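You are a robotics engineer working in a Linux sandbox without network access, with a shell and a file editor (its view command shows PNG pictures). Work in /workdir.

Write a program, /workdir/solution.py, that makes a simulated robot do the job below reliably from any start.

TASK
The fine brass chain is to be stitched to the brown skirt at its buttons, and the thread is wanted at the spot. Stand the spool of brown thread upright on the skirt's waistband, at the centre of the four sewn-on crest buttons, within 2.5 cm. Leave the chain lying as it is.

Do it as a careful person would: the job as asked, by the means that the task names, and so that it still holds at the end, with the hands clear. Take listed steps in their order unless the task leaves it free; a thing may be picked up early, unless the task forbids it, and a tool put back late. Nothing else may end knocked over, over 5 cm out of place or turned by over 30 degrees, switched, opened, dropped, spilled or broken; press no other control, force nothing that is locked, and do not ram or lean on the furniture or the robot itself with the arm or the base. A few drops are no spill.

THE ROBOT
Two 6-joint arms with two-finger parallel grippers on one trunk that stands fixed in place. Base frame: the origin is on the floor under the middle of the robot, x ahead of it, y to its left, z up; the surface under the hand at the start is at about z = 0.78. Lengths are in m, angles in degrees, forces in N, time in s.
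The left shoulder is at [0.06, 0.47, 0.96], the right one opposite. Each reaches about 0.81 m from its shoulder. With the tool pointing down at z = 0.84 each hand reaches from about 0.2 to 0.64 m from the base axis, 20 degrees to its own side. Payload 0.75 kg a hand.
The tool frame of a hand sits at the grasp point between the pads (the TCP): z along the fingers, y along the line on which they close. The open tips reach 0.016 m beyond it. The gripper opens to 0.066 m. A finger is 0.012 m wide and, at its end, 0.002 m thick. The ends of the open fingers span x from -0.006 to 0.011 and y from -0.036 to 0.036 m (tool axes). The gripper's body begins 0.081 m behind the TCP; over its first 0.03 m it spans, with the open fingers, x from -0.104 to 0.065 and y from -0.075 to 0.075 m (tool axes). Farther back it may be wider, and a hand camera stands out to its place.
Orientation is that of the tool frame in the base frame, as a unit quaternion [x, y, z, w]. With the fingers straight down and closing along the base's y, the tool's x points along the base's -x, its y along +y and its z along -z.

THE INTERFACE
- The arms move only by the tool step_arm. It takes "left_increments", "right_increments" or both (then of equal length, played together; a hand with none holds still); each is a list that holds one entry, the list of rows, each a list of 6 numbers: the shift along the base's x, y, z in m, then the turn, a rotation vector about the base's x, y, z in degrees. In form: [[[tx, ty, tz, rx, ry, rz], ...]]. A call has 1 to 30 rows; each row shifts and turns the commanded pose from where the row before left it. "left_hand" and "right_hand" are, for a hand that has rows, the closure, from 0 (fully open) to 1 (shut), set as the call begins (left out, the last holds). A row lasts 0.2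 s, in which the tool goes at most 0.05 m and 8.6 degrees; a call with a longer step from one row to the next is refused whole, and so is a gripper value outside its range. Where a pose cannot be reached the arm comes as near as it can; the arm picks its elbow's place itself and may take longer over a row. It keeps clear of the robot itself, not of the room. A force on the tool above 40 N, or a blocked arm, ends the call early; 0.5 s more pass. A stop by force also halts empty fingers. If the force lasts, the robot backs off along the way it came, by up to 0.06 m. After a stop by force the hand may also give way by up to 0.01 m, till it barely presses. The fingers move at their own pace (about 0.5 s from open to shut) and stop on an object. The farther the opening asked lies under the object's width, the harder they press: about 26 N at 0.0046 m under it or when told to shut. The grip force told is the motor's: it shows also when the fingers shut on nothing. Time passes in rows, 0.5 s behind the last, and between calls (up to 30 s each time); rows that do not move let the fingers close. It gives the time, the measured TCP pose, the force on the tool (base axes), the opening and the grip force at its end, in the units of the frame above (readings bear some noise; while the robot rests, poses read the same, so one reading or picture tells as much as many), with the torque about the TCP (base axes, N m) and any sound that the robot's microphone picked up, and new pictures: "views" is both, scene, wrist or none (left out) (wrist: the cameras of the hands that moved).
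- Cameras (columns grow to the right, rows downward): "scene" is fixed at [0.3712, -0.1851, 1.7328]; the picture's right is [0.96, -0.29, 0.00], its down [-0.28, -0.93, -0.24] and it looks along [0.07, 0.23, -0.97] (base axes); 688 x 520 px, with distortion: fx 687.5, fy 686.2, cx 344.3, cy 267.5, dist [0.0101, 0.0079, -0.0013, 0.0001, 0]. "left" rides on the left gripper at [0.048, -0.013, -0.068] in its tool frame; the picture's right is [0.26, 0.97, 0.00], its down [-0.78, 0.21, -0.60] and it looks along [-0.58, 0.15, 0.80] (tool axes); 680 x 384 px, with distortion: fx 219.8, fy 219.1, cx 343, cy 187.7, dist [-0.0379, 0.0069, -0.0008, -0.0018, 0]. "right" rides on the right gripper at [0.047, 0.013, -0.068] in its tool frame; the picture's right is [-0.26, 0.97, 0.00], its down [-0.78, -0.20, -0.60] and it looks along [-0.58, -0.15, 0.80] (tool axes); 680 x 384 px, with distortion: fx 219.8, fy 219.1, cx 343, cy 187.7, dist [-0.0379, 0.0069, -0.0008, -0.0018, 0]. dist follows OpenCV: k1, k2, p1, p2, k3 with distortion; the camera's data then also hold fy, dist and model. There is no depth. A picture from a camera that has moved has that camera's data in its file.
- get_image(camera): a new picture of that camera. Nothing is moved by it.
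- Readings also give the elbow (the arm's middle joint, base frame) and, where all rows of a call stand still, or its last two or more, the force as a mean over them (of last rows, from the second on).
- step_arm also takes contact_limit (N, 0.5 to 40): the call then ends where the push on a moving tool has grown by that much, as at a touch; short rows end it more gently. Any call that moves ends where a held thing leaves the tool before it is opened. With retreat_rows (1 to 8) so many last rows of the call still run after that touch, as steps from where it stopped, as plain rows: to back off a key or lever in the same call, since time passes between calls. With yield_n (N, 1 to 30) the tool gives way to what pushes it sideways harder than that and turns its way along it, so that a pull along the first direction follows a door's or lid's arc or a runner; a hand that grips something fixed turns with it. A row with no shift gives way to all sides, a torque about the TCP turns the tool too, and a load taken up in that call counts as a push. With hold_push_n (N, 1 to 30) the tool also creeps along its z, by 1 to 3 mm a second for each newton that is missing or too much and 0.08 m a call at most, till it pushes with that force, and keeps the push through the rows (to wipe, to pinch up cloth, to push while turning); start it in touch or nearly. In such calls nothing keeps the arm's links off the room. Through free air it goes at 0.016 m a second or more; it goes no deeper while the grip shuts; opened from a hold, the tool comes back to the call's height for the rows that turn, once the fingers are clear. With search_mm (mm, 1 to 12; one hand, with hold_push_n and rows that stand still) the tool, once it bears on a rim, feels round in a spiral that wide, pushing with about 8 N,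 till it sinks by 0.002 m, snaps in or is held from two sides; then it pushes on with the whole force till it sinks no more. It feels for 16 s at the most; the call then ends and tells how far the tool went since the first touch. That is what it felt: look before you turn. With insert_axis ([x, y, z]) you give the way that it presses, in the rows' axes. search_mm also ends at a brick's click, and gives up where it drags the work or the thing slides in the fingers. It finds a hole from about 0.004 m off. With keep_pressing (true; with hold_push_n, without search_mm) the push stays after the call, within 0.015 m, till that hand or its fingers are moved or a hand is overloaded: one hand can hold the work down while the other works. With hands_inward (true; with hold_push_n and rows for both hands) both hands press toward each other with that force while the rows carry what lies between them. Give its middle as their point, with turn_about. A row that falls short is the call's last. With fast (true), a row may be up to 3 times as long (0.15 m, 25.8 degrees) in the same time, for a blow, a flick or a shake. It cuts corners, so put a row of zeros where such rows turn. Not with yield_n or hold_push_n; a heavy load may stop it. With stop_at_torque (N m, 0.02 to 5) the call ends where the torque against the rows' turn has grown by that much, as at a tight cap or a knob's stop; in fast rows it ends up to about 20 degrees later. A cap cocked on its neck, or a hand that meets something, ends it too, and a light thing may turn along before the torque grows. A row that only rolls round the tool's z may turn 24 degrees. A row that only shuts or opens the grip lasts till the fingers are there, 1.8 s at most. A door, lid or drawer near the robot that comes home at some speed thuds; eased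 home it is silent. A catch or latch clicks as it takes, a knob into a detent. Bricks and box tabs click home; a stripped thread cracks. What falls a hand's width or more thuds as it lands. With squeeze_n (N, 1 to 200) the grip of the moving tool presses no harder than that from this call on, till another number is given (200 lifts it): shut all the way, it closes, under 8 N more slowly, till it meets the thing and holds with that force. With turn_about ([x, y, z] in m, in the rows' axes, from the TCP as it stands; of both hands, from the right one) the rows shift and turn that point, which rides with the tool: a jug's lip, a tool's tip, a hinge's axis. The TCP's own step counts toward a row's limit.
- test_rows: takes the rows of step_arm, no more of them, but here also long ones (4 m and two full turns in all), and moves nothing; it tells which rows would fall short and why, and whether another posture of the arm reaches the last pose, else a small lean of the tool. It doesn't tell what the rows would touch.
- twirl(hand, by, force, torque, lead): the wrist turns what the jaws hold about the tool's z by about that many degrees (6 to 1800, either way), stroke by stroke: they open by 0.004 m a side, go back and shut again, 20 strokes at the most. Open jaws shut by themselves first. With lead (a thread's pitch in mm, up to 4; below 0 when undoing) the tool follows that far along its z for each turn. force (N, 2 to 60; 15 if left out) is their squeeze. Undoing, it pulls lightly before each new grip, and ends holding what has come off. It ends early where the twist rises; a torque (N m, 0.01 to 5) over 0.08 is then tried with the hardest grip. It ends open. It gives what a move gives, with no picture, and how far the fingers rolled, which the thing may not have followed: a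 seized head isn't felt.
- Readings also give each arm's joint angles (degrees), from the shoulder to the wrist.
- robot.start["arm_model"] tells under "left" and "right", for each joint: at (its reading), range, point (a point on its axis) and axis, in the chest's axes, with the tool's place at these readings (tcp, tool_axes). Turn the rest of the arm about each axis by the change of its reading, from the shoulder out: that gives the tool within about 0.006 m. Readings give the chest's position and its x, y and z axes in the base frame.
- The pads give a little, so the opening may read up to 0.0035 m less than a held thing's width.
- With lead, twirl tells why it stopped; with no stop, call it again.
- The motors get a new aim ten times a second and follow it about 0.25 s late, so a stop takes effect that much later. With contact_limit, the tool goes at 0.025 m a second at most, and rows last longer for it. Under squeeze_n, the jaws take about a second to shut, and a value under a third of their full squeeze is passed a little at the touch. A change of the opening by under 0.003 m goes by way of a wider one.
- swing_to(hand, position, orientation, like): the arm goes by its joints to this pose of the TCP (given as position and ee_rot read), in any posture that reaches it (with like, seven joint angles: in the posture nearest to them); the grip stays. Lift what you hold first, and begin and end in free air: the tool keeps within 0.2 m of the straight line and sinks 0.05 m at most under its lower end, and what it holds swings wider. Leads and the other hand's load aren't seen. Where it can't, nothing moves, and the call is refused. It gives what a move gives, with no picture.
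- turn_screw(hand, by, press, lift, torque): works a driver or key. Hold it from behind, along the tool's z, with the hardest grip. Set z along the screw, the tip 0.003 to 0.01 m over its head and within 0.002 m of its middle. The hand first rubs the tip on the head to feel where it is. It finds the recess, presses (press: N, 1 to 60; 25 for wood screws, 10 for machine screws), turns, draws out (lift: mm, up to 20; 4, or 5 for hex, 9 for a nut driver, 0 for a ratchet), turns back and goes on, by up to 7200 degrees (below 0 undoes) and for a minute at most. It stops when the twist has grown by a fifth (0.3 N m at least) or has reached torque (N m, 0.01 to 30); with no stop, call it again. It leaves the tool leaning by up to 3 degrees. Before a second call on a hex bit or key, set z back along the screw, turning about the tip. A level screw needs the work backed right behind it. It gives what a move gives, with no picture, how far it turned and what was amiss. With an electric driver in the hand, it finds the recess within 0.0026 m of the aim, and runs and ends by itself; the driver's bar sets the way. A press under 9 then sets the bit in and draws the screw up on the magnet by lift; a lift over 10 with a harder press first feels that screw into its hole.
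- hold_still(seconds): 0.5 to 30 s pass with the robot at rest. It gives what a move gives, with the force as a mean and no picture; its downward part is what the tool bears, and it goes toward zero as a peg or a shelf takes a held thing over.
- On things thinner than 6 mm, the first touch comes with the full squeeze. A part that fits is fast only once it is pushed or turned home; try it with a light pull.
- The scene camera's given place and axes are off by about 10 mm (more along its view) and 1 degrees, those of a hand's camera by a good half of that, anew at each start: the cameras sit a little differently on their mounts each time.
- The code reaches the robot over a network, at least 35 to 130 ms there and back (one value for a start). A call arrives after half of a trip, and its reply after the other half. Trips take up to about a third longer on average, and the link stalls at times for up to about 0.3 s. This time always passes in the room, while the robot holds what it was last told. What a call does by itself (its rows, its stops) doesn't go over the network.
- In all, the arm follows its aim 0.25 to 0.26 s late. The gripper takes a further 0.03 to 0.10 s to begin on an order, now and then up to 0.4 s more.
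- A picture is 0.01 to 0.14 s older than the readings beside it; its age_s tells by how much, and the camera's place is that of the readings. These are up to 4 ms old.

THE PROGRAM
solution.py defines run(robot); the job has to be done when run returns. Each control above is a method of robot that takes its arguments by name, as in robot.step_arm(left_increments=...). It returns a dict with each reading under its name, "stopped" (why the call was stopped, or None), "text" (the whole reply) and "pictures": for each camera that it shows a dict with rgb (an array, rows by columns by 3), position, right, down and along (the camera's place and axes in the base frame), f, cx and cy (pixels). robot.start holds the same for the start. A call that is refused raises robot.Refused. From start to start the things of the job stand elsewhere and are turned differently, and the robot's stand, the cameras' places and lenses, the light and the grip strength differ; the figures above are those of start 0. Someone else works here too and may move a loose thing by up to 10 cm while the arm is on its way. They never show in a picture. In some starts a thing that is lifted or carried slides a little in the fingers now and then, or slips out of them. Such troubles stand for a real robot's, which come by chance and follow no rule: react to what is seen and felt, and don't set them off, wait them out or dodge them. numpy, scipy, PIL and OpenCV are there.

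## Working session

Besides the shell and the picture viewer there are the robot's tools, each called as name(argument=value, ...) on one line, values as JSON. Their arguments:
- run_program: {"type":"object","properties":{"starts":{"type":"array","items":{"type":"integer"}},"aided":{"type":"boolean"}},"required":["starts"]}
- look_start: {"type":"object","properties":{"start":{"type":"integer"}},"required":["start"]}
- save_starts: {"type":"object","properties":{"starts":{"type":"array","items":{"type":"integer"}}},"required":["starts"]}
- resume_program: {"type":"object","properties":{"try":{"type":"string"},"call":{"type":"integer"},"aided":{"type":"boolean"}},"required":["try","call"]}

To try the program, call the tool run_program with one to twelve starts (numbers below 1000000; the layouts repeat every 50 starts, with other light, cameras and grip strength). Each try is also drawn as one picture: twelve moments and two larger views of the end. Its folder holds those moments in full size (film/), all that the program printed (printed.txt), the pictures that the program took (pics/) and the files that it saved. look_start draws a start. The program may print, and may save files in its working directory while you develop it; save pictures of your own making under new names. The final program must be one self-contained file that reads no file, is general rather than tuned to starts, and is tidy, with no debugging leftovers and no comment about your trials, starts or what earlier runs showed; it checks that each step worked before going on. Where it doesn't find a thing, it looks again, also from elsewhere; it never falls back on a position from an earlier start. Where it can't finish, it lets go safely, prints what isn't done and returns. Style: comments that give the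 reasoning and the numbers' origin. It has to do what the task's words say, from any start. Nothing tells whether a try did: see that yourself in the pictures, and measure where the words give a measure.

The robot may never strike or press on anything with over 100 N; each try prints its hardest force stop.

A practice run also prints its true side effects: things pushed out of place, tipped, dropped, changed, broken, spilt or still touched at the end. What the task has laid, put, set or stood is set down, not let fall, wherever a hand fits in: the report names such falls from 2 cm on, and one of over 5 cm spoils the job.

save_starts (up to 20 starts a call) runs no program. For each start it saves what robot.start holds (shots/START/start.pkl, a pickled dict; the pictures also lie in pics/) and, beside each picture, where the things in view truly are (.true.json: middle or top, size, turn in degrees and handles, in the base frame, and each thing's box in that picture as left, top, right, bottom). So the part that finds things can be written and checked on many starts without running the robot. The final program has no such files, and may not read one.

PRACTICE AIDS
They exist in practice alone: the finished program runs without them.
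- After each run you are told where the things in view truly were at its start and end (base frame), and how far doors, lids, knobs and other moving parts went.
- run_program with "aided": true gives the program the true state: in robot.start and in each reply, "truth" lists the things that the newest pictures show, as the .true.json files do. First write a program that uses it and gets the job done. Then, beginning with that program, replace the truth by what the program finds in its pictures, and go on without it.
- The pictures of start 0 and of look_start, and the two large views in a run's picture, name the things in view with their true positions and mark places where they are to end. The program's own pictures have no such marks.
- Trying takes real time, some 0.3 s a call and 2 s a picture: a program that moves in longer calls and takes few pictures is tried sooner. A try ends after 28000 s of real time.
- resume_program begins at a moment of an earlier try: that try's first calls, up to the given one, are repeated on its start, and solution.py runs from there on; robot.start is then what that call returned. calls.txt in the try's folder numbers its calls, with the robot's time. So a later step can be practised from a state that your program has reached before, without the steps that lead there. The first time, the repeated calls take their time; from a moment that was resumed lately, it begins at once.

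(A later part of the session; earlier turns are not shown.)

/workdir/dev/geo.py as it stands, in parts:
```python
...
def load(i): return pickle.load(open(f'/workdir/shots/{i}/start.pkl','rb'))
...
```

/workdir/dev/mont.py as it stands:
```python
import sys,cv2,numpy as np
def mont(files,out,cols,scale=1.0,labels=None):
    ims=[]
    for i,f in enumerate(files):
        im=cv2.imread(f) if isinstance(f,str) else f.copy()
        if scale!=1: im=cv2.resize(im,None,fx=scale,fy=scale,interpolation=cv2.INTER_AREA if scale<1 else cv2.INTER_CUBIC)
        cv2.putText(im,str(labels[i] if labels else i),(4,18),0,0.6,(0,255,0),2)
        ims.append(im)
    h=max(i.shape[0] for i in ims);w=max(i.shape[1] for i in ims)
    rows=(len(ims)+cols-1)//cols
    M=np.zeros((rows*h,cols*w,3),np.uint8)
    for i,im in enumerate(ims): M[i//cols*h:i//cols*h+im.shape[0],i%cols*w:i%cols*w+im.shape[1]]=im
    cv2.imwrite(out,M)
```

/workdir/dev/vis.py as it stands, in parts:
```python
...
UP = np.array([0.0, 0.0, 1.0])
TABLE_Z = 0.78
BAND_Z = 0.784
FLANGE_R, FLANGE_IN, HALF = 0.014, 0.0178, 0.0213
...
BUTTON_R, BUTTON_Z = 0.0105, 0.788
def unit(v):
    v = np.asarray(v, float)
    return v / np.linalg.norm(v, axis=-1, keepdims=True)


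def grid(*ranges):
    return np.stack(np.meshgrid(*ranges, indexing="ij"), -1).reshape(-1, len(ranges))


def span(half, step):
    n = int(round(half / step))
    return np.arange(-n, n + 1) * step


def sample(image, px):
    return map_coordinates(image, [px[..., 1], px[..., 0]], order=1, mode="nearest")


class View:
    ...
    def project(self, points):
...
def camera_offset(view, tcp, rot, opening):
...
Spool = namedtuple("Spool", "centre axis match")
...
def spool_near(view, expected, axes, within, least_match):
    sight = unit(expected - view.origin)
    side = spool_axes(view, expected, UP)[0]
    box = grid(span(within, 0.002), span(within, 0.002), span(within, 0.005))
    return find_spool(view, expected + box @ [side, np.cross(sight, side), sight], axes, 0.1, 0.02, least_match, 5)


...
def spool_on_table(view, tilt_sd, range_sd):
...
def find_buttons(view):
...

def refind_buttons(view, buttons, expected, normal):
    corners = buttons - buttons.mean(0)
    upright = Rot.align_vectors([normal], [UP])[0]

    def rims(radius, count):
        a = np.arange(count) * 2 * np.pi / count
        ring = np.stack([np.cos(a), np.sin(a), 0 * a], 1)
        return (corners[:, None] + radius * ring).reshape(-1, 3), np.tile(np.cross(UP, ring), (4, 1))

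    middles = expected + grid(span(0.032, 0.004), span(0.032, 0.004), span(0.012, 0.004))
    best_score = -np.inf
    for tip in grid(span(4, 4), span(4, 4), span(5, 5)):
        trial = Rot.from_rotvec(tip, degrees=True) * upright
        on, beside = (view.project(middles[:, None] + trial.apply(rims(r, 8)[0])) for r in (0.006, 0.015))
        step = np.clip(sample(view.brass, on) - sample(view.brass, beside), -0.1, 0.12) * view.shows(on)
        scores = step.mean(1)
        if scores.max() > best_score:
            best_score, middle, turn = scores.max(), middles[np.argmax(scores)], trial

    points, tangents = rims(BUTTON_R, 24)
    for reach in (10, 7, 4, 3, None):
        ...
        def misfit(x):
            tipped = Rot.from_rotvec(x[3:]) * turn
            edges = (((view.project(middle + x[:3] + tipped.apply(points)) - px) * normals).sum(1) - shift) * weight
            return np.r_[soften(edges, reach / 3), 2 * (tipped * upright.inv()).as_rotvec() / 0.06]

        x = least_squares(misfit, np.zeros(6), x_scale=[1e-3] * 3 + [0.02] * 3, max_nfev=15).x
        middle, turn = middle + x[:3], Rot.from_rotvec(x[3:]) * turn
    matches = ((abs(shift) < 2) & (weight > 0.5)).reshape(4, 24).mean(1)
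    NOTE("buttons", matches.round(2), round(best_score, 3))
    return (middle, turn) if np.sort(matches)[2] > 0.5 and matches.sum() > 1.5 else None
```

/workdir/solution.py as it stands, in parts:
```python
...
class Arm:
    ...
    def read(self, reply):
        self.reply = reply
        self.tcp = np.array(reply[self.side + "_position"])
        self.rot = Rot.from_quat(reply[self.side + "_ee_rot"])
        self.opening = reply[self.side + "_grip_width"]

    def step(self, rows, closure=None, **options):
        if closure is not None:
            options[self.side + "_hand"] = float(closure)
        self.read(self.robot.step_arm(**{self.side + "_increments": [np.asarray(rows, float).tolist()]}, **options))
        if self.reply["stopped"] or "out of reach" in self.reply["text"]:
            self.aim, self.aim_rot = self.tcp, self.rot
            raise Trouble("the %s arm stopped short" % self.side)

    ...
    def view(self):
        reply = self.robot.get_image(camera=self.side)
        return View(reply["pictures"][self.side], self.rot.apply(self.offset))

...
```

```bash
cd /workdir/dev; python - <<'E'
s=open('vis.py').read()
s=s.replace("def refind_buttons(view, buttons, expected, normal):","def refind_buttons(view, buttons, expected, within, least_seen):")
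s=s.replace("    upright = Rot.align_vectors([normal], [UP])[0]\n","")
s=s.replace("span(0.032, 0.004), span(0.032, 0.004), span(0.012, 0.004)","span(within, 0.004), span(within, 0.004), span(0.012, 0.004)")
s=s.replace("Rot.from_rotvec(tip, degrees=True) * upright","Rot.from_rotvec(tip, degrees=True)")
s=s.replace("(tipped * upright.inv()).as_rotvec()","tipped.as_rotvec()")
s=s.replace("np.sort(matches)[2] > 0.5 and matches.sum() > 1.5","(matches > 0.4).sum() >= least_seen")
s+='''

def standing_spot(view, buttons):
    middle = buttons.mean(0)
    across = unit(np.linalg.svd(buttons - middle)[2][1] * [1, 1, 0])
    strip = grid(np.arange(0.08, 0.14, 0.004), span(0.03, 0.004)) @ [across, np.cross(UP, across)]
    beyond, before = (np.median(sample(view.red, view.project(middle + s * strip))) for s in (1, -1))
    return np.sign(beyond - before) * 0.006 * across
'''
open('vis.py','w').write(s)
E
cat > act.py <<'E'


# ---- arms
SHOULDER = {"left": np.array([0.06, 0.47, 0.96]), "right": np.array([0.06, -0.47, 0.96])}
SIDE = {"left": 1, "right": -1}
UPPER_ARM, FOREARM, HAND = 0.306, 0.300, 0.200
BODY = grid([-0.104, 0.065], [-0.075, 0.075], [-0.081, -0.111])
DECK_X, DECK_Z = 0.18, 0.835
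GRIP_POINT = np.array([0.0045, 0.0, 0.005])
LEAN, CARRY_GAP, TRAVEL_Z = 45, 0.03, 0.97


class Trouble(Exception):
    pass


class OutOfReach(Trouble):
    pass


def leaning(heading, lean):
    return Rot.from_euler("ZY", [heading, 180 - lean], degrees=True)


def heading_of(rot):
    return bearing(rot.apply([0, 1, 0])) - 90


def bearing(v):
    return np.degrees(np.arctan2(v[1], v[0]))


def wrap(angle):
    return (angle + 180) % 360 - 180


def angle_between(a, b):
    return np.degrees(np.arccos(np.clip(unit(a) @ unit(b), -1, 1)))


def level(v):
    return v * [1, 1, 0]


def easy_heading(side, point):
    out = level(point - SHOULDER[side])
    return bearing(out) - SIDE[side] * np.interp(np.linalg.norm(out), [0.62, 0.68], [25, 0])


def can_take(side, tcp, rot, most_reach=0.597):
    along = rot.apply(UP)
    to_wrist = tcp - HAND * along - SHOULDER[side]
    reach, line = np.linalg.norm(to_wrist), unit(to_wrist)
    if not 0.12 < reach < most_reach:
        return False
    foot = (reach ** 2 + UPPER_ARM ** 2 - FOREARM ** 2) / (2 * reach)
    elbow = foot * line + np.sqrt(UPPER_ARM ** 2 - foot ** 2) * unit(UP - line[2] * line)
    body = tcp + rot.apply(BODY)
    floor = np.where(body[:, 0] < DECK_X + 0.015, DECK_Z + 0.015, TABLE_Z + 0.008)
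    return angle_between(to_wrist - elbow, along) > 8 and np.all(body[:, 2] > floor)


class Arm:
    def __init__(self, robot, side):
        self.robot, self.side = robot, side
        self.camera_offset, self.shut, self.parked = None, False, False
        self.read(robot.start)
        self.aim, self.aim_rot = self.tcp, self.rot

    def read(self, reply):
        self.tcp = np.array(reply[self.side + "_position"])
        self.rot = Rot.from_quat(reply[self.side + "_ee_rot"])
        self.opening = reply[self.side + "_grip_width"]

    def step(self, rows, **options):
        reply = self.robot.step_arm(**{self.side + "_increments": [np.asarray(rows, float).tolist()]}, **options)
        self.read(reply)
        if reply["stopped"] or self.side + " hand out of reach" in reply["text"]:
            self.aim, self.aim_rot = self.tcp, self.rot
            if reply["stopped"]:
                raise Trouble(f"the {self.side} arm was stopped: {reply['stopped']}")
            raise OutOfReach(f"the {self.side} arm fell short of its pose")
        return reply

    def follow(self, poses, speed=0.15, turn_speed=30):
        rows, aim, aim_rot = [], self.aim, self.aim_rot
        for point, rot in poses:
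            leg = np.r_[point - aim, (rot * aim_rot.inv()).as_rotvec(degrees=True)]
            seconds = max(np.linalg.norm(leg[:3]) / speed, np.linalg.norm(leg[3:]) / turn_speed)
            count = max(1, int(np.ceil(seconds / 0.2)))
            rows += [leg / count] * count
            aim, aim_rot = point, rot
        self.parked = False
        for first in range(0, len(rows), 30):
            self.step(rows[first:first + 30])
        self.aim, self.aim_rot = aim, aim_rot

    def shift(self, by, turn=Rot.identity(), speed=0.06):
        self.follow([(self.aim + by, turn * self.aim_rot)], speed, 20)

    def rise(self, by):
        height = self.tcp[2] + by
        for _ in range(3):
            if self.tcp[2] < height - 0.003:
                self.shift((height - self.tcp[2]) * UP)

    def grip(self, closure):
        self.shut = closure == 1
        self.step(np.zeros((2, 6)), squeeze_n=20, **{self.side + "_hand": closure})

    def holding(self):
        return self.shut and self.opening > 0.015

    def look(self):
        picture = self.step(np.zeros((1, 6)), views="wrist")["pictures"][self.side]
        return View(picture, self.rot.apply(np.zeros(3) if self.camera_offset is None else self.camera_offset))

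    def station(self, point, z=TRAVEL_Z):
        return level(SHOULDER[self.side]) + 0.45 * unit(level(point - SHOULDER[self.side])) + z * UP

    def stand_hand_up(self):
        self.follow([(self.aim + max(0.0, 0.88 - self.aim[2]) * UP, self.aim_rot),
                     (self.station(self.aim), leaning(heading_of(self.aim_rot), 0))])

    def turn_to(self, point, heading):
        straight = bearing(point - SHOULDER[self.side])
        first, last = wrap(heading_of(self.aim_rot) - straight), wrap(heading - straight)
        self.follow([(self.aim + (point - self.aim) * s, leaning(straight + first + (last - first) * s, 0))
                     for s in (0.5, 1)], turn_speed=35)

    def park(self):
        if not self.parked:
            if self.aim[2] < TRAVEL_Z - 0.02 or angle_between(self.aim_rot.apply(UP), -UP) > 10:
                self.stand_hand_up()
            self.turn_to(np.array([0.3, 0.3 * SIDE[self.side], 1.03]), 0)
            self.parked = True

    def calibrate(self):
        for away in (0.0, 0.03, -0.06):
            if self.camera_offset is not None:
                return
            if away:
                self.shift(np.array([away, 0, 0]))
            view = self.look()
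            offset, match = camera_offset(view, self.tcp, self.rot, self.opening)
            NOTE("calib", self.side, offset.round(4), match)
            if match > 0.7:
                self.camera_offset = offset
        if self.camera_offset is None:
            raise Trouble(f"the {self.side} camera does not show the fingertips")


def stands(spool):
    return abs(spool.axis[2]) > 0.9


def lowest(spool):
    upright = abs(spool.axis[2])
    return spool.centre[2] - HALF * upright - FLANGE_R * np.sqrt(max(0.0, 1 - upright ** 2))


def grip_tcp(spool, rot, back=0.0):
    return spool.centre + (0.004 if stands(spool) else 0.003) * UP - rot.apply(GRIP_POINT + back * UP)


def can_pick(side, spool, rot, most_reach=0.597):
    return all(can_take(side, grip_tcp(spool, rot, back), rot, most_reach) for back in (0.0, 0.04, 0.11))


def handover(side):
    return np.array([0.38, 0.05 * SIDE[side], TABLE_Z + HALF])


class Job:
    def __init__(self, robot):
        self.robot = robot
        self.arms = {side: Arm(robot, side) for side in SIDE}
        self.buttons = self.spot = None
        self.in_hand = None

    # -- looking
    def scene(self):
        return View(self.robot.get_image(camera="scene")["pictures"]["scene"])

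    def note_buttons(self, view):
        buttons = find_buttons(view)
        if buttons is not None:
            self.buttons, self.spot = buttons, standing_spot(view, buttons)
        return buttons is not None

    def survey(self):
        for arm in self.arms.values():
            arm.park()
        view = self.scene()
        self.note_buttons(view)
        spool = spool_on_table(view, 0.02, 0.003)
        for side, x, y in (("right", 0.33, -0.08), ("right", 0.5, -0.15), ("right", 0.4, -0.33), ("left", 0.4, 0.17)):
            if spool is not None and self.buttons is not None:
                return spool
            arm = self.arms[side]
            arm.calibrate()
            arm.turn_to(np.array([x, y, 0.95]), 0)
            view = arm.look()
            spool = spool or spool_on_table(view, 0.08, 0.02)
            if self.buttons is None:
                self.note_buttons(view)
            arm.park()
        if spool is None or self.buttons is None:
            raise Trouble("the spool is not to be seen" if spool is None else "the buttons are not to be seen")
        return spool

    def held_spool(self, arm, view):
        if not arm.holding():
            raise Trouble("the spool has left the fingers")
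        centre, axis = arm.tcp + arm.rot.apply(self.in_hand.centre), arm.rot.apply(self.in_hand.axis)
        spool = spool_near(view, centre, [axis], 0.008, 0.4)
        if spool is None:
            swung = [Rot.from_rotvec(a * arm.rot.apply([0, 1, 0]), degrees=True).apply(axis) for a in span(48, 12)]
            spool = spool_near(view, centre, swung, 0.02, 0.3)
        if spool is None:
            raise Trouble("the spool is not recognised between the fingers")
        self.note_in_hand(arm, spool)
        NOTE("held", self.in_hand.centre.round(4), self.in_hand.axis.round(2), round(spool.match, 2), arm.opening)
        return spool

    def note_in_hand(self, arm, spool):
        self.in_hand = Spool(arm.rot.inv().apply(spool.centre - arm.tcp), arm.rot.inv().apply(spool.axis), spool.match)

    # -- handling
    def pick_up(self, arm, spool, heading, lean):
        arm.calibrate()
        rot = leaning(heading, lean)
        look = grip_tcp(spool, rot, 0.11)
        arm.turn_to(arm.station(look), heading)
        arm.follow([(look + 0.04 * UP, rot), (look, rot)])
        for back, within in [(0.04, 0.055), (0.0, 0.025)] + [(0.0, 0.012)] * 5:
            spool = spool_near(arm.look(), spool.centre, [spool.axis], within, 0.45)
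            if spool is None:
                raise Trouble("the spool is no longer where it was seen")
            miss = grip_tcp(spool, arm.rot, back) - arm.tcp
            NOTE("pick", spool.centre.round(3), spool.axis.round(2), round(spool.match, 2), "miss", (arm.rot.inv().apply(miss) * 1e3).round(1))
            if np.linalg.norm(miss) < 0.0035:
                break
            if not can_take(arm.side, grip_tcp(spool, rot), rot):
                raise OutOfReach(f"the spool is out of the {arm.side} hand's reach")
            arm.shift(miss)
        if np.linalg.norm(miss) > 0.007:
            raise Trouble("the fingers did not come to rest around the spool")
        self.note_in_hand(arm, spool)
        arm.grip(1)
        if not arm.holding():
            raise Trouble("the fingers shut on nothing")
        arm.rise(CARRY_GAP)
        return self.held_spool(arm, arm.look())

    def carry(self, arm, point):
        way = level(point - arm.tcp)
        start = wrap(easy_heading(arm.side, arm.aim) - heading_of(arm.aim_rot))
        poses = []
        for s in np.linspace(0, 1, int(np.linalg.norm(way) / 0.02) + 2)[1:]:
            turn = wrap(easy_heading(arm.side, arm.aim + s * way) - heading_of(arm.aim_rot)) - (1 - s) * start
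            poses.append((arm.aim + s * way, Rot.from_rotvec(turn * UP, degrees=True) * arm.aim_rot))
        arm.follow(poses, speed=0.11)

    def righting_turn(self, arm, spool, up, tcp):
        whole = Rot.align_vectors([up], [spool.axis * np.sign(spool.axis @ up)])[0].as_rotvec()
        share = next((s for s in (1, 0.8, 0.6, 0.4, 0.2)
                      if can_take(arm.side, tcp, Rot.from_rotvec(s * whole) * arm.rot)), 0)
        tilt = np.degrees(np.linalg.norm(whole))
        return Rot.from_rotvec(whole * (share if tilt > 4 else 0)), tilt * (1 - share)

    def set_down(self, arm, gap):
        floor = arm.tcp[2] - gap
        if gap > 0.012:
            arm.shift((0.008 - gap) * UP, speed=0.04)
        heights = [arm.tcp[2]]
        for _ in range(20):
            arm.shift(-0.003 * UP)
            heights.append(arm.tcp[2])
            steps = 2 if arm.tcp[2] < floor + 0.008 else 5
            if len(heights) > steps and heights[-1 - steps] - heights[-1] < 0.001 * steps:
                break
        else:
            raise Trouble("the spool did not touch down")
        NOTE("down", ((np.array(heights) - floor) * 1e3).round(1))
        arm.shift(0.005 * UP)
        arm.grip(0.2 if arm.opening < 0.035 else 0.0)
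        self.withdraw(arm)

    def withdraw(self, arm):
        arm.rise(0.045)
        arm.grip(0.0)

    def set_on_table(self, arm, upright):
        spool = self.held_spool(arm, arm.look())
        if upright:
            turn, _ = self.righting_turn(arm, spool, UP, arm.tcp - (lowest(spool) - TABLE_Z) * UP)
            arm.shift(np.zeros(3), turn)
            spool = self.held_spool(arm, arm.look())
        self.set_down(arm, lowest(spool) - TABLE_Z)

    # -- the three things that can be done with the spool
    def place_on_band(self, spool, lean):
        arm = self.arms["right"]
        self.pick_up(arm, spool, easy_heading("right", spool.centre), lean)
        taken_from = arm.tcp
        self.note_buttons(self.scene())
        middle = self.buttons.mean(0)
        self.carry(arm, middle - 0.06 * unit(level(middle - SHOULDER["right"])))
        for hover, within, least_seen in [(0.024, 0.052, 3)] + [(0.012, 0.016, 2)] * 4:
            view = arm.look()
            spool = self.held_spool(arm, view)
            seen = refind_buttons(view, self.buttons, middle, within, least_seen)
            tilt_left = None
            if seen is not None:
                middle, band = seen
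                up = band.apply(UP)
                target = middle + band.apply(self.spot) + (BAND_Z - BUTTON_Z) * up
                turn, tilt_left = self.righting_turn(arm, spool, up, arm.tcp + target + HALF * up - spool.centre)
            if tilt_left is None or tilt_left > 15:
                self.carry(arm, taken_from)
                self.set_on_table(arm, True)
                raise Trouble("the hand's camera lost the buttons" if seen is None else "the spool has swung in the grip")
            miss = target + HALF * up - arm.tcp - turn.apply(spool.centre - arm.tcp)
            gap = -miss @ up
            NOTE("place", (miss * 1e3).round(1), "turn", turn.as_rotvec(degrees=True).round(1), "band", band.as_rotvec(degrees=True).round(1), round(tilt_left, 1))
            if gap < 0.018 and np.linalg.norm(miss + gap * up) < 0.004 and turn.magnitude() < 0.1:
                break
            if hover > gap + 0.003:
                before = arm.tcp
                arm.rise(hover - gap)
                miss = miss - (arm.tcp - before)
            arm.shift(miss + hover * up, turn, speed=0.05)
            gap = hover
        self.set_down(arm, gap)

    def bring_within_reach(self, spool, lean_needed):
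        for side in sorted(SIDE, key=lambda s: np.linalg.norm(spool.centre - SHOULDER[s])):
            for lean in (45, 25, 0):
                heading = easy_heading(side, spool.centre)
                if can_pick(side, spool, leaning(heading, lean), 0.57):
                    arm = self.arms[side]
                    self.pick_up(arm, spool, heading, lean)
                    self.carry(arm, handover(side))
                    return self.set_on_table(arm, True)
        raise Trouble("neither hand reaches the spool")

    def stand_up(self, spool):
        options = []
        for side, quarter, askew in itertools.product(SIDE, range(4), (0, -10, 10, -18, 18)):
            heading = bearing(spool.axis) + 90 * quarter + askew
            off_line = abs(wrap(heading - bearing(spool.centre - SHOULDER[side])))
            if off_line < 100 and can_pick(side, spool, leaning(heading, 50), 0.585):
                cost = 100 * (quarter % 2) + abs(askew) + 30 * np.linalg.norm(spool.centre - SHOULDER[side])
                options.append((cost, side, heading, quarter % 2 == 1))
        if not options:
            raise Trouble("neither hand reaches the lying spool")
        _, side, heading, by_ends = min(options)
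        NOTE("stand up", side, heading, by_ends)
        arm = self.arms[side]
        self.pick_up(arm, spool, heading, 50)
        place = handover(side) + CARRY_GAP * UP + 0.005 * UP
        straight = bearing(place - SHOULDER[side])
        arm.follow([(place, leaning(heading, 0))], speed=0.1)
        if by_ends:
            arm.turn_to(place, straight + SIDE[side] * 60)
        else:
            arm.turn_to(place, straight + SIDE[side] * 110)
            arm.follow([(place, leaning(straight + SIDE[side] * 110, -40))])
        self.set_on_table(arm, not by_ends)

    def let_go_safely(self):
        for arm in self.arms.values():
            if arm.holding():
                axis = arm.rot.apply(self.in_hand.axis)
                spool = Spool(arm.tcp + arm.rot.apply(self.in_hand.centre), axis, 0)
                self.set_down(arm, lowest(spool) - BAND_Z)
            elif arm.tcp[2] < 0.86 or arm.shut:
                self.withdraw(arm)

    def run(self):
        reachable = True
        for _ in range(10):
            try:
                self.let_go_safely()
                spool = self.survey()
                away = np.linalg.norm(level(spool.centre - self.buttons.mean(0)))
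                NOTE("survey", spool.centre.round(3), spool.axis.round(2), round(spool.match, 2), self.buttons.mean(0).round(3), self.spot.round(3), round(away, 4))
                if stands(spool) and away < 0.019:
                    print(f"Done: the spool stands {1000 * away:.0f} mm from the centre of the buttons.")
                    return
                if not stands(spool):
                    self.stand_up(spool)
                elif reachable and can_pick("right", spool, leaning(easy_heading("right", spool.centre), LEAN), 0.6):
                    self.place_on_band(spool, LEAN)
                else:
                    self.bring_within_reach(spool, LEAN)
                reachable = True
            except (Trouble, self.robot.Refused) as trouble:
                print(f"Looking again, because {trouble}.")
                reachable = not isinstance(trouble, OutOfReach)
        print("Not done")


def run(robot):
    Job(robot).run()
E
cat > rec.py <<'E'


# ---- practice recorder (not part of the final program)
import pickle as _pickle
_real_run = run
_notes = []
class _Rec:
    def __init__(s, r):
        s._r, s.start, s.Refused, s.log = r, r.start, r.Refused, [("start", {}, r.start)]
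    def __getattr__(s, n):
        f = getattr(s._r, n)
        def g(**k):
            rep = f(**k); s.log.append((n, k, rep))
            if rep.get('stopped') or 'out of reach' in rep.get('text', ''):
                NOTE("STOP", rep.get('stopped'), [l for l in rep['text'].split('\n') if 'reach' in l])
            return rep
        return g
def NOTE(*a):
    rep = _r.log[-1][2]
    t = [(t['centre'], t['tilt']) for t in rep.get('truth', []) if t['name'] == 'thread spool']
    _notes.append(" ".join(map(str, (len(_r.log) - 1,) + a + tuple(t))))
def run(robot):
    global _r
    _r = _Rec(robot)
    try:
        _real_run(_r)
    finally:
        _pickle.dump(_r.log, open("log.pkl", "wb"))
        open("notes.txt", "w").write("\n".join(_notes) + "\n")
E
cat vis.py act.py rec.py > ../solution.py; cd ..; python -c "
from solution import *
for y in np.arange(.3,-.31,-.05):
    print(f'{y:5.2f}',''.join(('R' if can_pick('right',Spool(np.array([x,y,.8013]),UP,1),leaning(easy_heading('right',np.array([x,y,.8])),45),.6) else '.') for x in np.arange(.2,.75,.02)))
"
```

```text
 0.30 ............................
 0.25 ............................
 0.20 ......RRR...................
 0.15 .....RRRRRRRRR..............
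 0.10 ...RRRRRRRRRRRRRR...........
 0.05 ....RRRRRRRRRRRRRRRR........
 0.00 ....RRRRRRRRRRRRRRRRRR......
-0.05 ....RRRRRRRRRRRRRRRRRRRR....
-0.10 .....RRRRRRRRRRRRRRRRRRRRR..
-0.15 .....RRRRRRRRRRRRRRRRRRRRRR.
-0.20 ......RRRRRRRRRRRRRRRRRRRRRR
-0.25 ......RRRRRRRRRRRRRRRRRRRRRR
-0.30 .......RRRRRRRRRRRRRRRRRRRRR
```

run_program(starts=[2,3,4,6], aided=true)

```text
start 2: the program ran to its end; ended at 52 s after 38 calls; force stops 0; side effects: none; picture: runs/005_start2/film.png
truly, at the start (base frame, m): thread spool middle [0.338, -0.028, 0.801], turned 84.0 degrees; gathered skirt middle [0.742, -0.105, 0.786], its own corners [[0.598, 0.048, 0.789], [0.614, -0.261, 0.789], [0.997, -0.377, 0.783], [0.99, 0.156, 0.783]], 100% lying open; fine brass chain middle [0.668, -0.038, 0.788]; spare crest button middle [0.515, 0.26, 0.785], turned 40.0 degrees; spare crest button middle [0.53, 0.3, 0.785], turned -70.0 degrees; spare crest button middle [0.585, 0.31, 0.785], turned -150.0 degrees; sewn crest button middle [0.62, -0.061, 0.786], turned -89.0 degrees; sewn crest button middle [0.655, -0.059, 0.786], turned -58.0 degrees; chain-nose pliers middle [0.714, 0.014, 0.788], turned -103.0 degrees; white dish middle [0.54, 0.46, 0.79], turned -90.0 degrees; sewn crest button middle [0.627, -0.155, 0.787], turned -93.0 degrees; marking chalk middle [0.723, 0.283, 0.786], turned -70.0 degrees; chain-nose pliers grip middle [0.735, 0.011, 0.788], turned to 17.0 degrees (shut 17.0, open 0.0); sewn crest button middle [0.661, -0.154, 0.786], turned -97.0 degrees
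truly, at the end (base frame, m): thread spool middle [0.649, -0.11, 0.805], turned 68.0 degrees; gathered skirt middle [0.742, -0.105, 0.786], its own corners [[0.598, 0.048, 0.789], [0.614, -0.261, 0.789], [0.997, -0.377, 0.783], [0.99, 0.156, 0.783]], 100% lying open; fine brass chain middle [0.668, -0.038, 0.788]; spare crest button middle [0.515, 0.26, 0.785], turned 40.0 degrees; spare crest button middle [0.53, 0.3, 0.785], turned -70.0 degrees; spare crest button middle [0.585, 0.31, 0.785], turned -150.0 degrees; white dish middle [0.54, 0.46, 0.79], turned -90.0 degrees; large cog charm middle [0.585, -0.485, 0.783], turned -90.0 degrees; sewn crest button middle [0.627, -0.155, 0.787], turned -93.0 degrees; small cog charm middle [0.61, -0.518, 0.783], turned -65.0 degrees
truly, parts that move: chain-nose pliers grip turns from 17 (shut) to 0 (open) degrees: 17 at the start, 17 to 17 on the way, 17 at the end; chain-nose pliers grip turns from 21 (shut) to 0 (open) degrees: 20.8 at the start, 20.8 to 20.8 on the way, 20.8 at the end; chain-nose pliers grip turns from 17 (shut) to 0 (open) degrees: 17 at the start, 17 to 17 on the way, 17 at the end; chain-nose pliers grip turns from 21 (shut) to 0 (open) degrees: 20.8 at the start, 20.8 to 20.8 on the way, 20.8 at the end
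Done: the spool stands 8 mm from the centre of the buttons.

start 3: the program ran to its end; ended at 110 s after 76 calls; force stops 0; side effects: none; picture: runs/005_start3/film.png
truly, at the start (base frame, m): thread spool middle [0.339, 0.045, 0.801], turned 10.0 degrees; gathered skirt middle [0.742, -0.105, 0.786], its own corners [[0.598, 0.048, 0.789], [0.614, -0.261, 0.789], [0.997, -0.377, 0.783], [0.99, 0.156, 0.783]], 100% lying open; fine brass chain middle [0.668, -0.038, 0.788]; spare crest button middle [0.515, 0.26, 0.785], turned 40.0 degrees; sewn crest button middle [0.627, -0.155, 0.787], turned -93.0 degrees; sewn crest button middle [0.661, -0.154, 0.786], turned -97.0 degrees; spare crest button middle [0.53, 0.3, 0.785], turned -70.0 degrees; sewn crest button middle [0.62, -0.061, 0.786], turned -89.0 degrees; large cog charm middle [0.585, -0.485, 0.783], turned -90.0 degrees; chain-nose pliers grip middle [0.714, -0.221, 0.788], turned to 20.8 degrees (shut 21.0, open 0.0); sewn crest button middle [0.655, -0.059, 0.786], turned -58.0 degrees; spare crest button middle [0.585, 0.31, 0.785], turned -150.0 degrees; chain-nose pliers middle [0.73, -0.205, 0.787], turned 135.0 degrees; large cog charm middle [0.64, -0.492, 0.783], turned -40.0 degrees; small cog charm middle [0.61, -0.518, 0.783], turned -65.0 degrees; chain-nose pliers middle [0.714, 0.014, 0.788], turned -103.0 degrees
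truly, at the end (base frame, m): thread spool middle [0.647, -0.103, 0.805], turned -30.0 degrees; gathered skirt middle [0.742, -0.105, 0.786], its own corners [[0.598, 0.048, 0.789], [0.614, -0.261, 0.789], [0.997, -0.377, 0.783], [0.99, 0.156, 0.783]], 100% lying open; fine brass chain middle [0.668, -0.038, 0.788]; spare crest button middle [0.515, 0.26, 0.785], turned 40.0 degrees; spare crest button middle [0.53, 0.3, 0.785], turned -70.0 degrees; spare crest button middle [0.585, 0.31, 0.785], turned -150.0 degrees; white dish middle [0.54, 0.46, 0.79], turned -90.0 degrees; large cog charm middle [0.585, -0.485, 0.783], turned -90.0 degrees; sewn crest button middle [0.627, -0.155, 0.787], turned -93.0 degrees
truly, parts that move: chain-nose pliers grip turns from 21 (shut) to 0 (open) degrees: 20.8 at the start, 20.8 to 20.8 on the way, 20.8 at the end; chain-nose pliers grip turns from 17 (shut) to 0 (open) degrees: 17 at the start, 17 to 17 on the way, 17 at the end; chain-nose pliers grip turns from 17 (shut) to 0 (open) degrees: 17 at the start, 17 to 17 on the way, 17 at the end; chain-nose pliers grip turns from 21 (shut) to 0 (open) degrees: 20.8 at the start, 20.8 to 20.8 on the way, 20.8 at the end
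Looking again, because the hand's camera lost the buttons.
Done: the spool stands 8 mm from the centre of the buttons.

start 4: the program ran to its end; ended at 69 s after 45 calls; force stops 0; side effects: none; picture: runs/005_start4/film.png
truly, at the start (base frame, m): thread spool middle [0.452, -0.034, 0.801], turned -118.0 degrees; gathered skirt middle [0.792, -0.155, 0.786], its own corners [[0.648, -0.002, 0.789], [0.664, -0.312, 0.789], [1.047, -0.427, 0.783], [1.04, 0.105, 0.783]], 100% lying open; fine brass chain middle [0.718, -0.088, 0.788]; spare crest button middle [0.565, 0.21, 0.785], turned 40.0 degrees; spare crest button middle [0.58, 0.25, 0.785], turned -70.0 degrees; spare crest button middle [0.635, 0.26, 0.785], turned -150.0 degrees; sewn crest button middle [0.67, -0.111, 0.786], turned -89.0 degrees; white dish middle [0.59, 0.41, 0.79], turned -90.0 degrees
truly, at the end (base frame, m): thread spool middle [0.698, -0.154, 0.805], turned -154.0 degrees; gathered skirt middle [0.792, -0.155, 0.786], its own corners [[0.648, -0.002, 0.789], [0.664, -0.312, 0.789], [1.047, -0.427, 0.783], [1.04, 0.105, 0.783]], 100% lying open; fine brass chain middle [0.718, -0.088, 0.788]; spare crest button middle [0.565, 0.21, 0.785], turned 40.0 degrees; spare crest button middle [0.58, 0.25, 0.785], turned -70.0 degrees; white dish middle [0.59, 0.41, 0.79], turned -90.0 degrees; spare crest button middle [0.635, 0.26, 0.785], turned -150.0 degrees
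truly, parts that move: chain-nose pliers grip turns from 21 (shut) to 0 (open) degrees: 20.8 at the start, 20.8 to 20.8 on the way, 20.8 at the end; chain-nose pliers grip turns from 17 (shut) to 0 (open) degrees: 17 at the start, 17 to 17 on the way, 17 at the end; chain-nose pliers grip turns from 21 (shut) to 0 (open) degrees: 20.8 at the start, 20.8 to 20.8 on the way, 20.8 at the end; chain-nose pliers grip turns from 17 (shut) to 0 (open) degrees: 17 at the start, 17 to 17 on the way, 17 at the end
Looking again, because the spool is no longer where it was seen.
Done: the spool stands 7 mm from the centre of the buttons.

start 6: the program ran to its end; ended at 57 s after 39 calls; force stops 0; side effects: none; picture: runs/005_start6/film.png
truly, at the start (base frame, m): thread spool middle [0.311, -0.006, 0.801], turned 75.0 degrees; gathered skirt middle [0.742, -0.105, 0.786], its own corners [[0.598, 0.048, 0.789], [0.614, -0.261, 0.789], [0.997, -0.377, 0.783], [0.99, 0.156, 0.783]], 100% lying open; fine brass chain middle [0.668, -0.038, 0.788]; sewn crest button middle [0.627, -0.155, 0.787], turned -93.0 degrees; sewn crest button middle [0.62, -0.061, 0.786], turned -89.0 degrees; spare crest button middle [0.515, 0.26, 0.785], turned 40.0 degrees; sewn crest button middle [0.661, -0.154, 0.786], turned -97.0 degrees; sewn crest button middle [0.655, -0.059, 0.786], turned -58.0 degrees; spare crest button middle [0.53, 0.3, 0.785], turned -70.0 degrees
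truly, at the end (base frame, m): thread spool middle [0.642, -0.103, 0.806], turned 40.0 degrees; gathered skirt middle [0.742, -0.105, 0.786], its own corners [[0.598, 0.048, 0.789], [0.614, -0.261, 0.789], [0.997, -0.377, 0.783], [0.99, 0.156, 0.783]], 100% lying open; fine brass chain middle [0.668, -0.038, 0.788]; spare crest button middle [0.515, 0.26, 0.785], turned 40.0 degrees; spare crest button middle [0.53, 0.3, 0.785], turned -70.0 degrees; white dish middle [0.54, 0.46, 0.79], turned -90.0 degrees; spare crest button middle [0.585, 0.31, 0.785], turned -150.0 degrees; large cog charm middle [0.585, -0.485, 0.783], turned -90.0 degrees; sewn crest button middle [0.627, -0.155, 0.787], turned -93.0 degrees
truly, parts that move: chain-nose pliers grip turns from 21 (shut) to 0 (open) degrees: 20.8 at the start, 20.8 to 20.8 on the way, 20.8 at the end; chain-nose pliers grip turns from 17 (shut) to 0 (open) degrees: 17 at the start, 17 to 17 on the way, 17 at the end; chain-nose pliers grip turns from 17 (shut) to 0 (open) degrees: 17 at the start, 17 to 17 on the way, 17 at the end; chain-nose pliers grip turns from 21 (shut) to 0 (open) degrees: 20.8 at the start, 20.8 to 20.8 on the way, 20.8 at the end
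Done: the spool stands 5 mm from the centre of the buttons.
```

```bash
cd /workdir; head -24 runs/005_start3/notes.txt | cut -c1-170; echo; cat runs/005_start4/notes.txt | cut -c1-170; cat > dev/pics.py <<'E'
import sys,pickle
from mont import *
ims=[];lab=[]
for a in sys.argv[1:]:
    run,ks=a.split(':');L=pickle.load(open(f'/workdir/runs/{run}/log.pkl','rb'))
    for k in ks.split(','):
        for c,p in L[int(k)][2]['pictures'].items(): ims.append(p['rgb'][...,::-1]);lab.append(run+' '+k)
mont(ims,'/workdir/dev/z.png',2,1 if len(ims)<=4 else .75,lab)
E
```

```text
3 survey [0.306 0.046 0.804] [ 0. -0.  1.] 0.81 [ 0.609 -0.109  0.788] [0.006 0.    0.   ] 0.3398 ([0.339, 0.045, 0.801], 0)
4 calib right [ 0.0052 -0.0031 -0.0077] 1.0 ([0.339, 0.045, 0.801], 0)
7 pick [0.334 0.049 0.796] [-0.    0.04  1.  ] 0.88 miss [  8.6 -28.4  81.8] ([0.339, 0.045, 0.801], 0)
9 pick [0.335 0.046 0.799] [0.01 0.05 1.  ] 0.76 miss [-7.4 -2.6 34.8] ([0.339, 0.045, 0.801], 0)
11 pick [0.336 0.046 0.799] [0.01 0.03 1.  ] 0.81 miss [-0.2 -1.3 -1.4] ([0.339, 0.045, 0.801], 0)
16 held [ 0.0078 -0.0011  0.0064] [-0.73  0.01 -0.69] 0.56 0.0228 ([0.336, 0.041, 0.834], 2)
19 held [ 0.0079 -0.0011  0.0067] [-0.73  0.02 -0.69] 0.58 0.0228 ([0.56, -0.137, 0.855], 0)
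19 buttons [0.83 1.   0.38 0.  ] 0.083 ([0.56, -0.137, 0.855], 0)
21 held [ 0.008  -0.0008  0.0062] [-0.72  0.02 -0.69] 0.58 0.0228 ([0.339, 0.032, 0.846], 1)
23 held [ 0.0078 -0.0012  0.0062] [-0.72  0.02 -0.69] 0.58 0.0228 ([0.339, 0.032, 0.847], 1)
33 down [22.3 18.6 16.5 13.7  8.   5.4  3.  -2.4 -2.2 -2.4] ([0.34, 0.038, 0.801], 0)
43 survey [0.307 0.039 0.804] [ 0. -0.  1.] 0.78 [ 0.609 -0.108  0.788] [0.006 0.    0.   ] 0.3358 ([0.34, 0.038, 0.801], 0)
46 pick [0.335 0.042 0.796] [-0.    0.04  1.  ] 0.85 miss [  8.3 -31.4  80.2] ([0.34, 0.038, 0.801], 0)
48 pick [0.335 0.039 0.799] [0.01 0.05 1.  ] 0.77 miss [-6.6 -3.2 35.2] ([0.34, 0.038, 0.801], 0)
50 pick [0.337 0.039 0.799] [0.01 0.03 1.  ] 0.78 miss [-0.6 -0.8 -1.3] ([0.34, 0.038, 0.801], 0)
54 held [ 0.0069 -0.0011  0.0058] [-0.72  0.03 -0.69] 0.61 0.0224 ([0.337, 0.035, 0.832], 1)
57 held [ 0.0069 -0.0009  0.0056] [-0.72  0.02 -0.69] 0.57 0.0224 ([0.564, -0.139, 0.855], 1)
57 buttons [1.   1.   0.   0.46] 0.081 ([0.564, -0.139, 0.855], 1)
57 place [ 67.6  30.7 -45.7] turn [-0.  0. -0.] band [-2.8  3.7  5.6] 0.0 ([0.564, -0.139, 0.855], 1)
59 held [ 0.0072 -0.0008  0.0056] [-0.72  0.01 -0.69] 0.5 0.0224 ([0.631, -0.107, 0.832], 1)
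59 buttons [0.42 0.75 0.21 0.71] 0.091 ([0.631, -0.107, 0.832], 1)
59 place [ 16.3   1.3 -27.3] turn [ 0.  0. -0.] band [-0.7  1.5  2.4] 0.0 ([0.631, -0.107, 0.832], 1)
61 held [ 0.0068 -0.0009  0.0059] [-0.72  0.02 -0.69] 0.58 0.0224 ([0.647, -0.105, 0.815], 1)
61 buttons [0.5  0.71 0.46 0.62] 0.102 ([0.647, -0.105, 0.815], 1)

3 survey [ 0.444 -0.036  0.803] [-0.  0.  1.] 0.78 [ 0.684 -0.164  0.788] [0.006 0.    0.   ] 0.272 ([0.452, -0.034, 0.801], 0)
4 calib right [-0.0038 -0.0025  0.0029] 1.0 ([0.452, -0.034, 0.801], 0)
7 pick [ 0.444 -0.026  0.789] [-0.01  0.05  1.  ] 0.89 miss [ 7.1 -1.8 89.3] ([0.452, -0.034, 0.801], 0)
15 survey [ 0.352 -0.051  0.803] [0. 0. 1.] 0.88 [ 0.684 -0.164  0.788] [0.006 0.    0.   ] 0.3503 ([0.361, -0.051, 0.801], 0)
18 pick [ 0.352 -0.044  0.789] [-0.01  0.04  1.  ] 0.8 miss [11.1 -2.1 90. ] ([0.361, -0.051, 0.801], 0)
20 pick [ 0.35  -0.045  0.794] [0.01 0.06 1.  ] 0.76 miss [-9.6 -0.3 35.1] ([0.361, -0.051, 0.801], 0)
22 pick [ 0.351 -0.045  0.795] [0.   0.03 1.  ] 0.82 miss [-1.  -0.5 -0.6] ([0.361, -0.051, 0.801], 0)
26 held [ 0.0071 -0.0011  0.0066] [-0.73  0.03 -0.69] 0.58 0.0226 ([0.359, -0.053, 0.832], 1)
29 held [ 0.007  -0.0012  0.0068] [-0.73  0.02 -0.68] 0.61 0.0226 ([0.635, -0.195, 0.843], 1)
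29 buttons [0.96 1.   0.38 1.  ] 0.106 ([0.635, -0.195, 0.843], 1)
29 place [ 62.   38.5 -39. ] turn [ 0. -0.  0.] band [-1.6 -0.6  1.5] 0.0 ([0.635, -0.195, 0.843], 1)
31 held [ 0.007  -0.0012  0.0073] [-0.73  0.02 -0.68] 0.58 0.0226 ([0.699, -0.159, 0.825], 1)
31 buttons [0.   1.   0.38 0.58] 0.082 ([0.699, -0.159, 0.825], 1)
31 place [ -2.4   1.9 -21.4] turn [ 0.5 -4.4  0.1] band [-1.2 -2.3  0.8] 0.0 ([0.699, -0.159, 0.825], 1)
33 held [ 0.007  -0.001   0.0068] [-0.73  0.02 -0.68] 0.63 0.0226 ([0.697, -0.158, 0.805], 3)
33 buttons [0.62 1.   0.62 0.54] 0.109 ([0.697, -0.158, 0.805], 3)
33 place [ 0.1  1.4 -0.4] turn [-0.  0. -0.] band [-2.   0.8  1. ] 0.0 ([0.697, -0.158, 0.805], 3)
35 down [0.3 1.2 0.9] ([0.697, -0.157, 0.805], 3)
45 survey [ 0.691 -0.162  0.803] [0. 0. 1.] 0.94 [ 0.684 -0.164  0.788] [0.006 0.    0.   ] 0.0075 ([0.698, -0.154, 0.805], 0)
```

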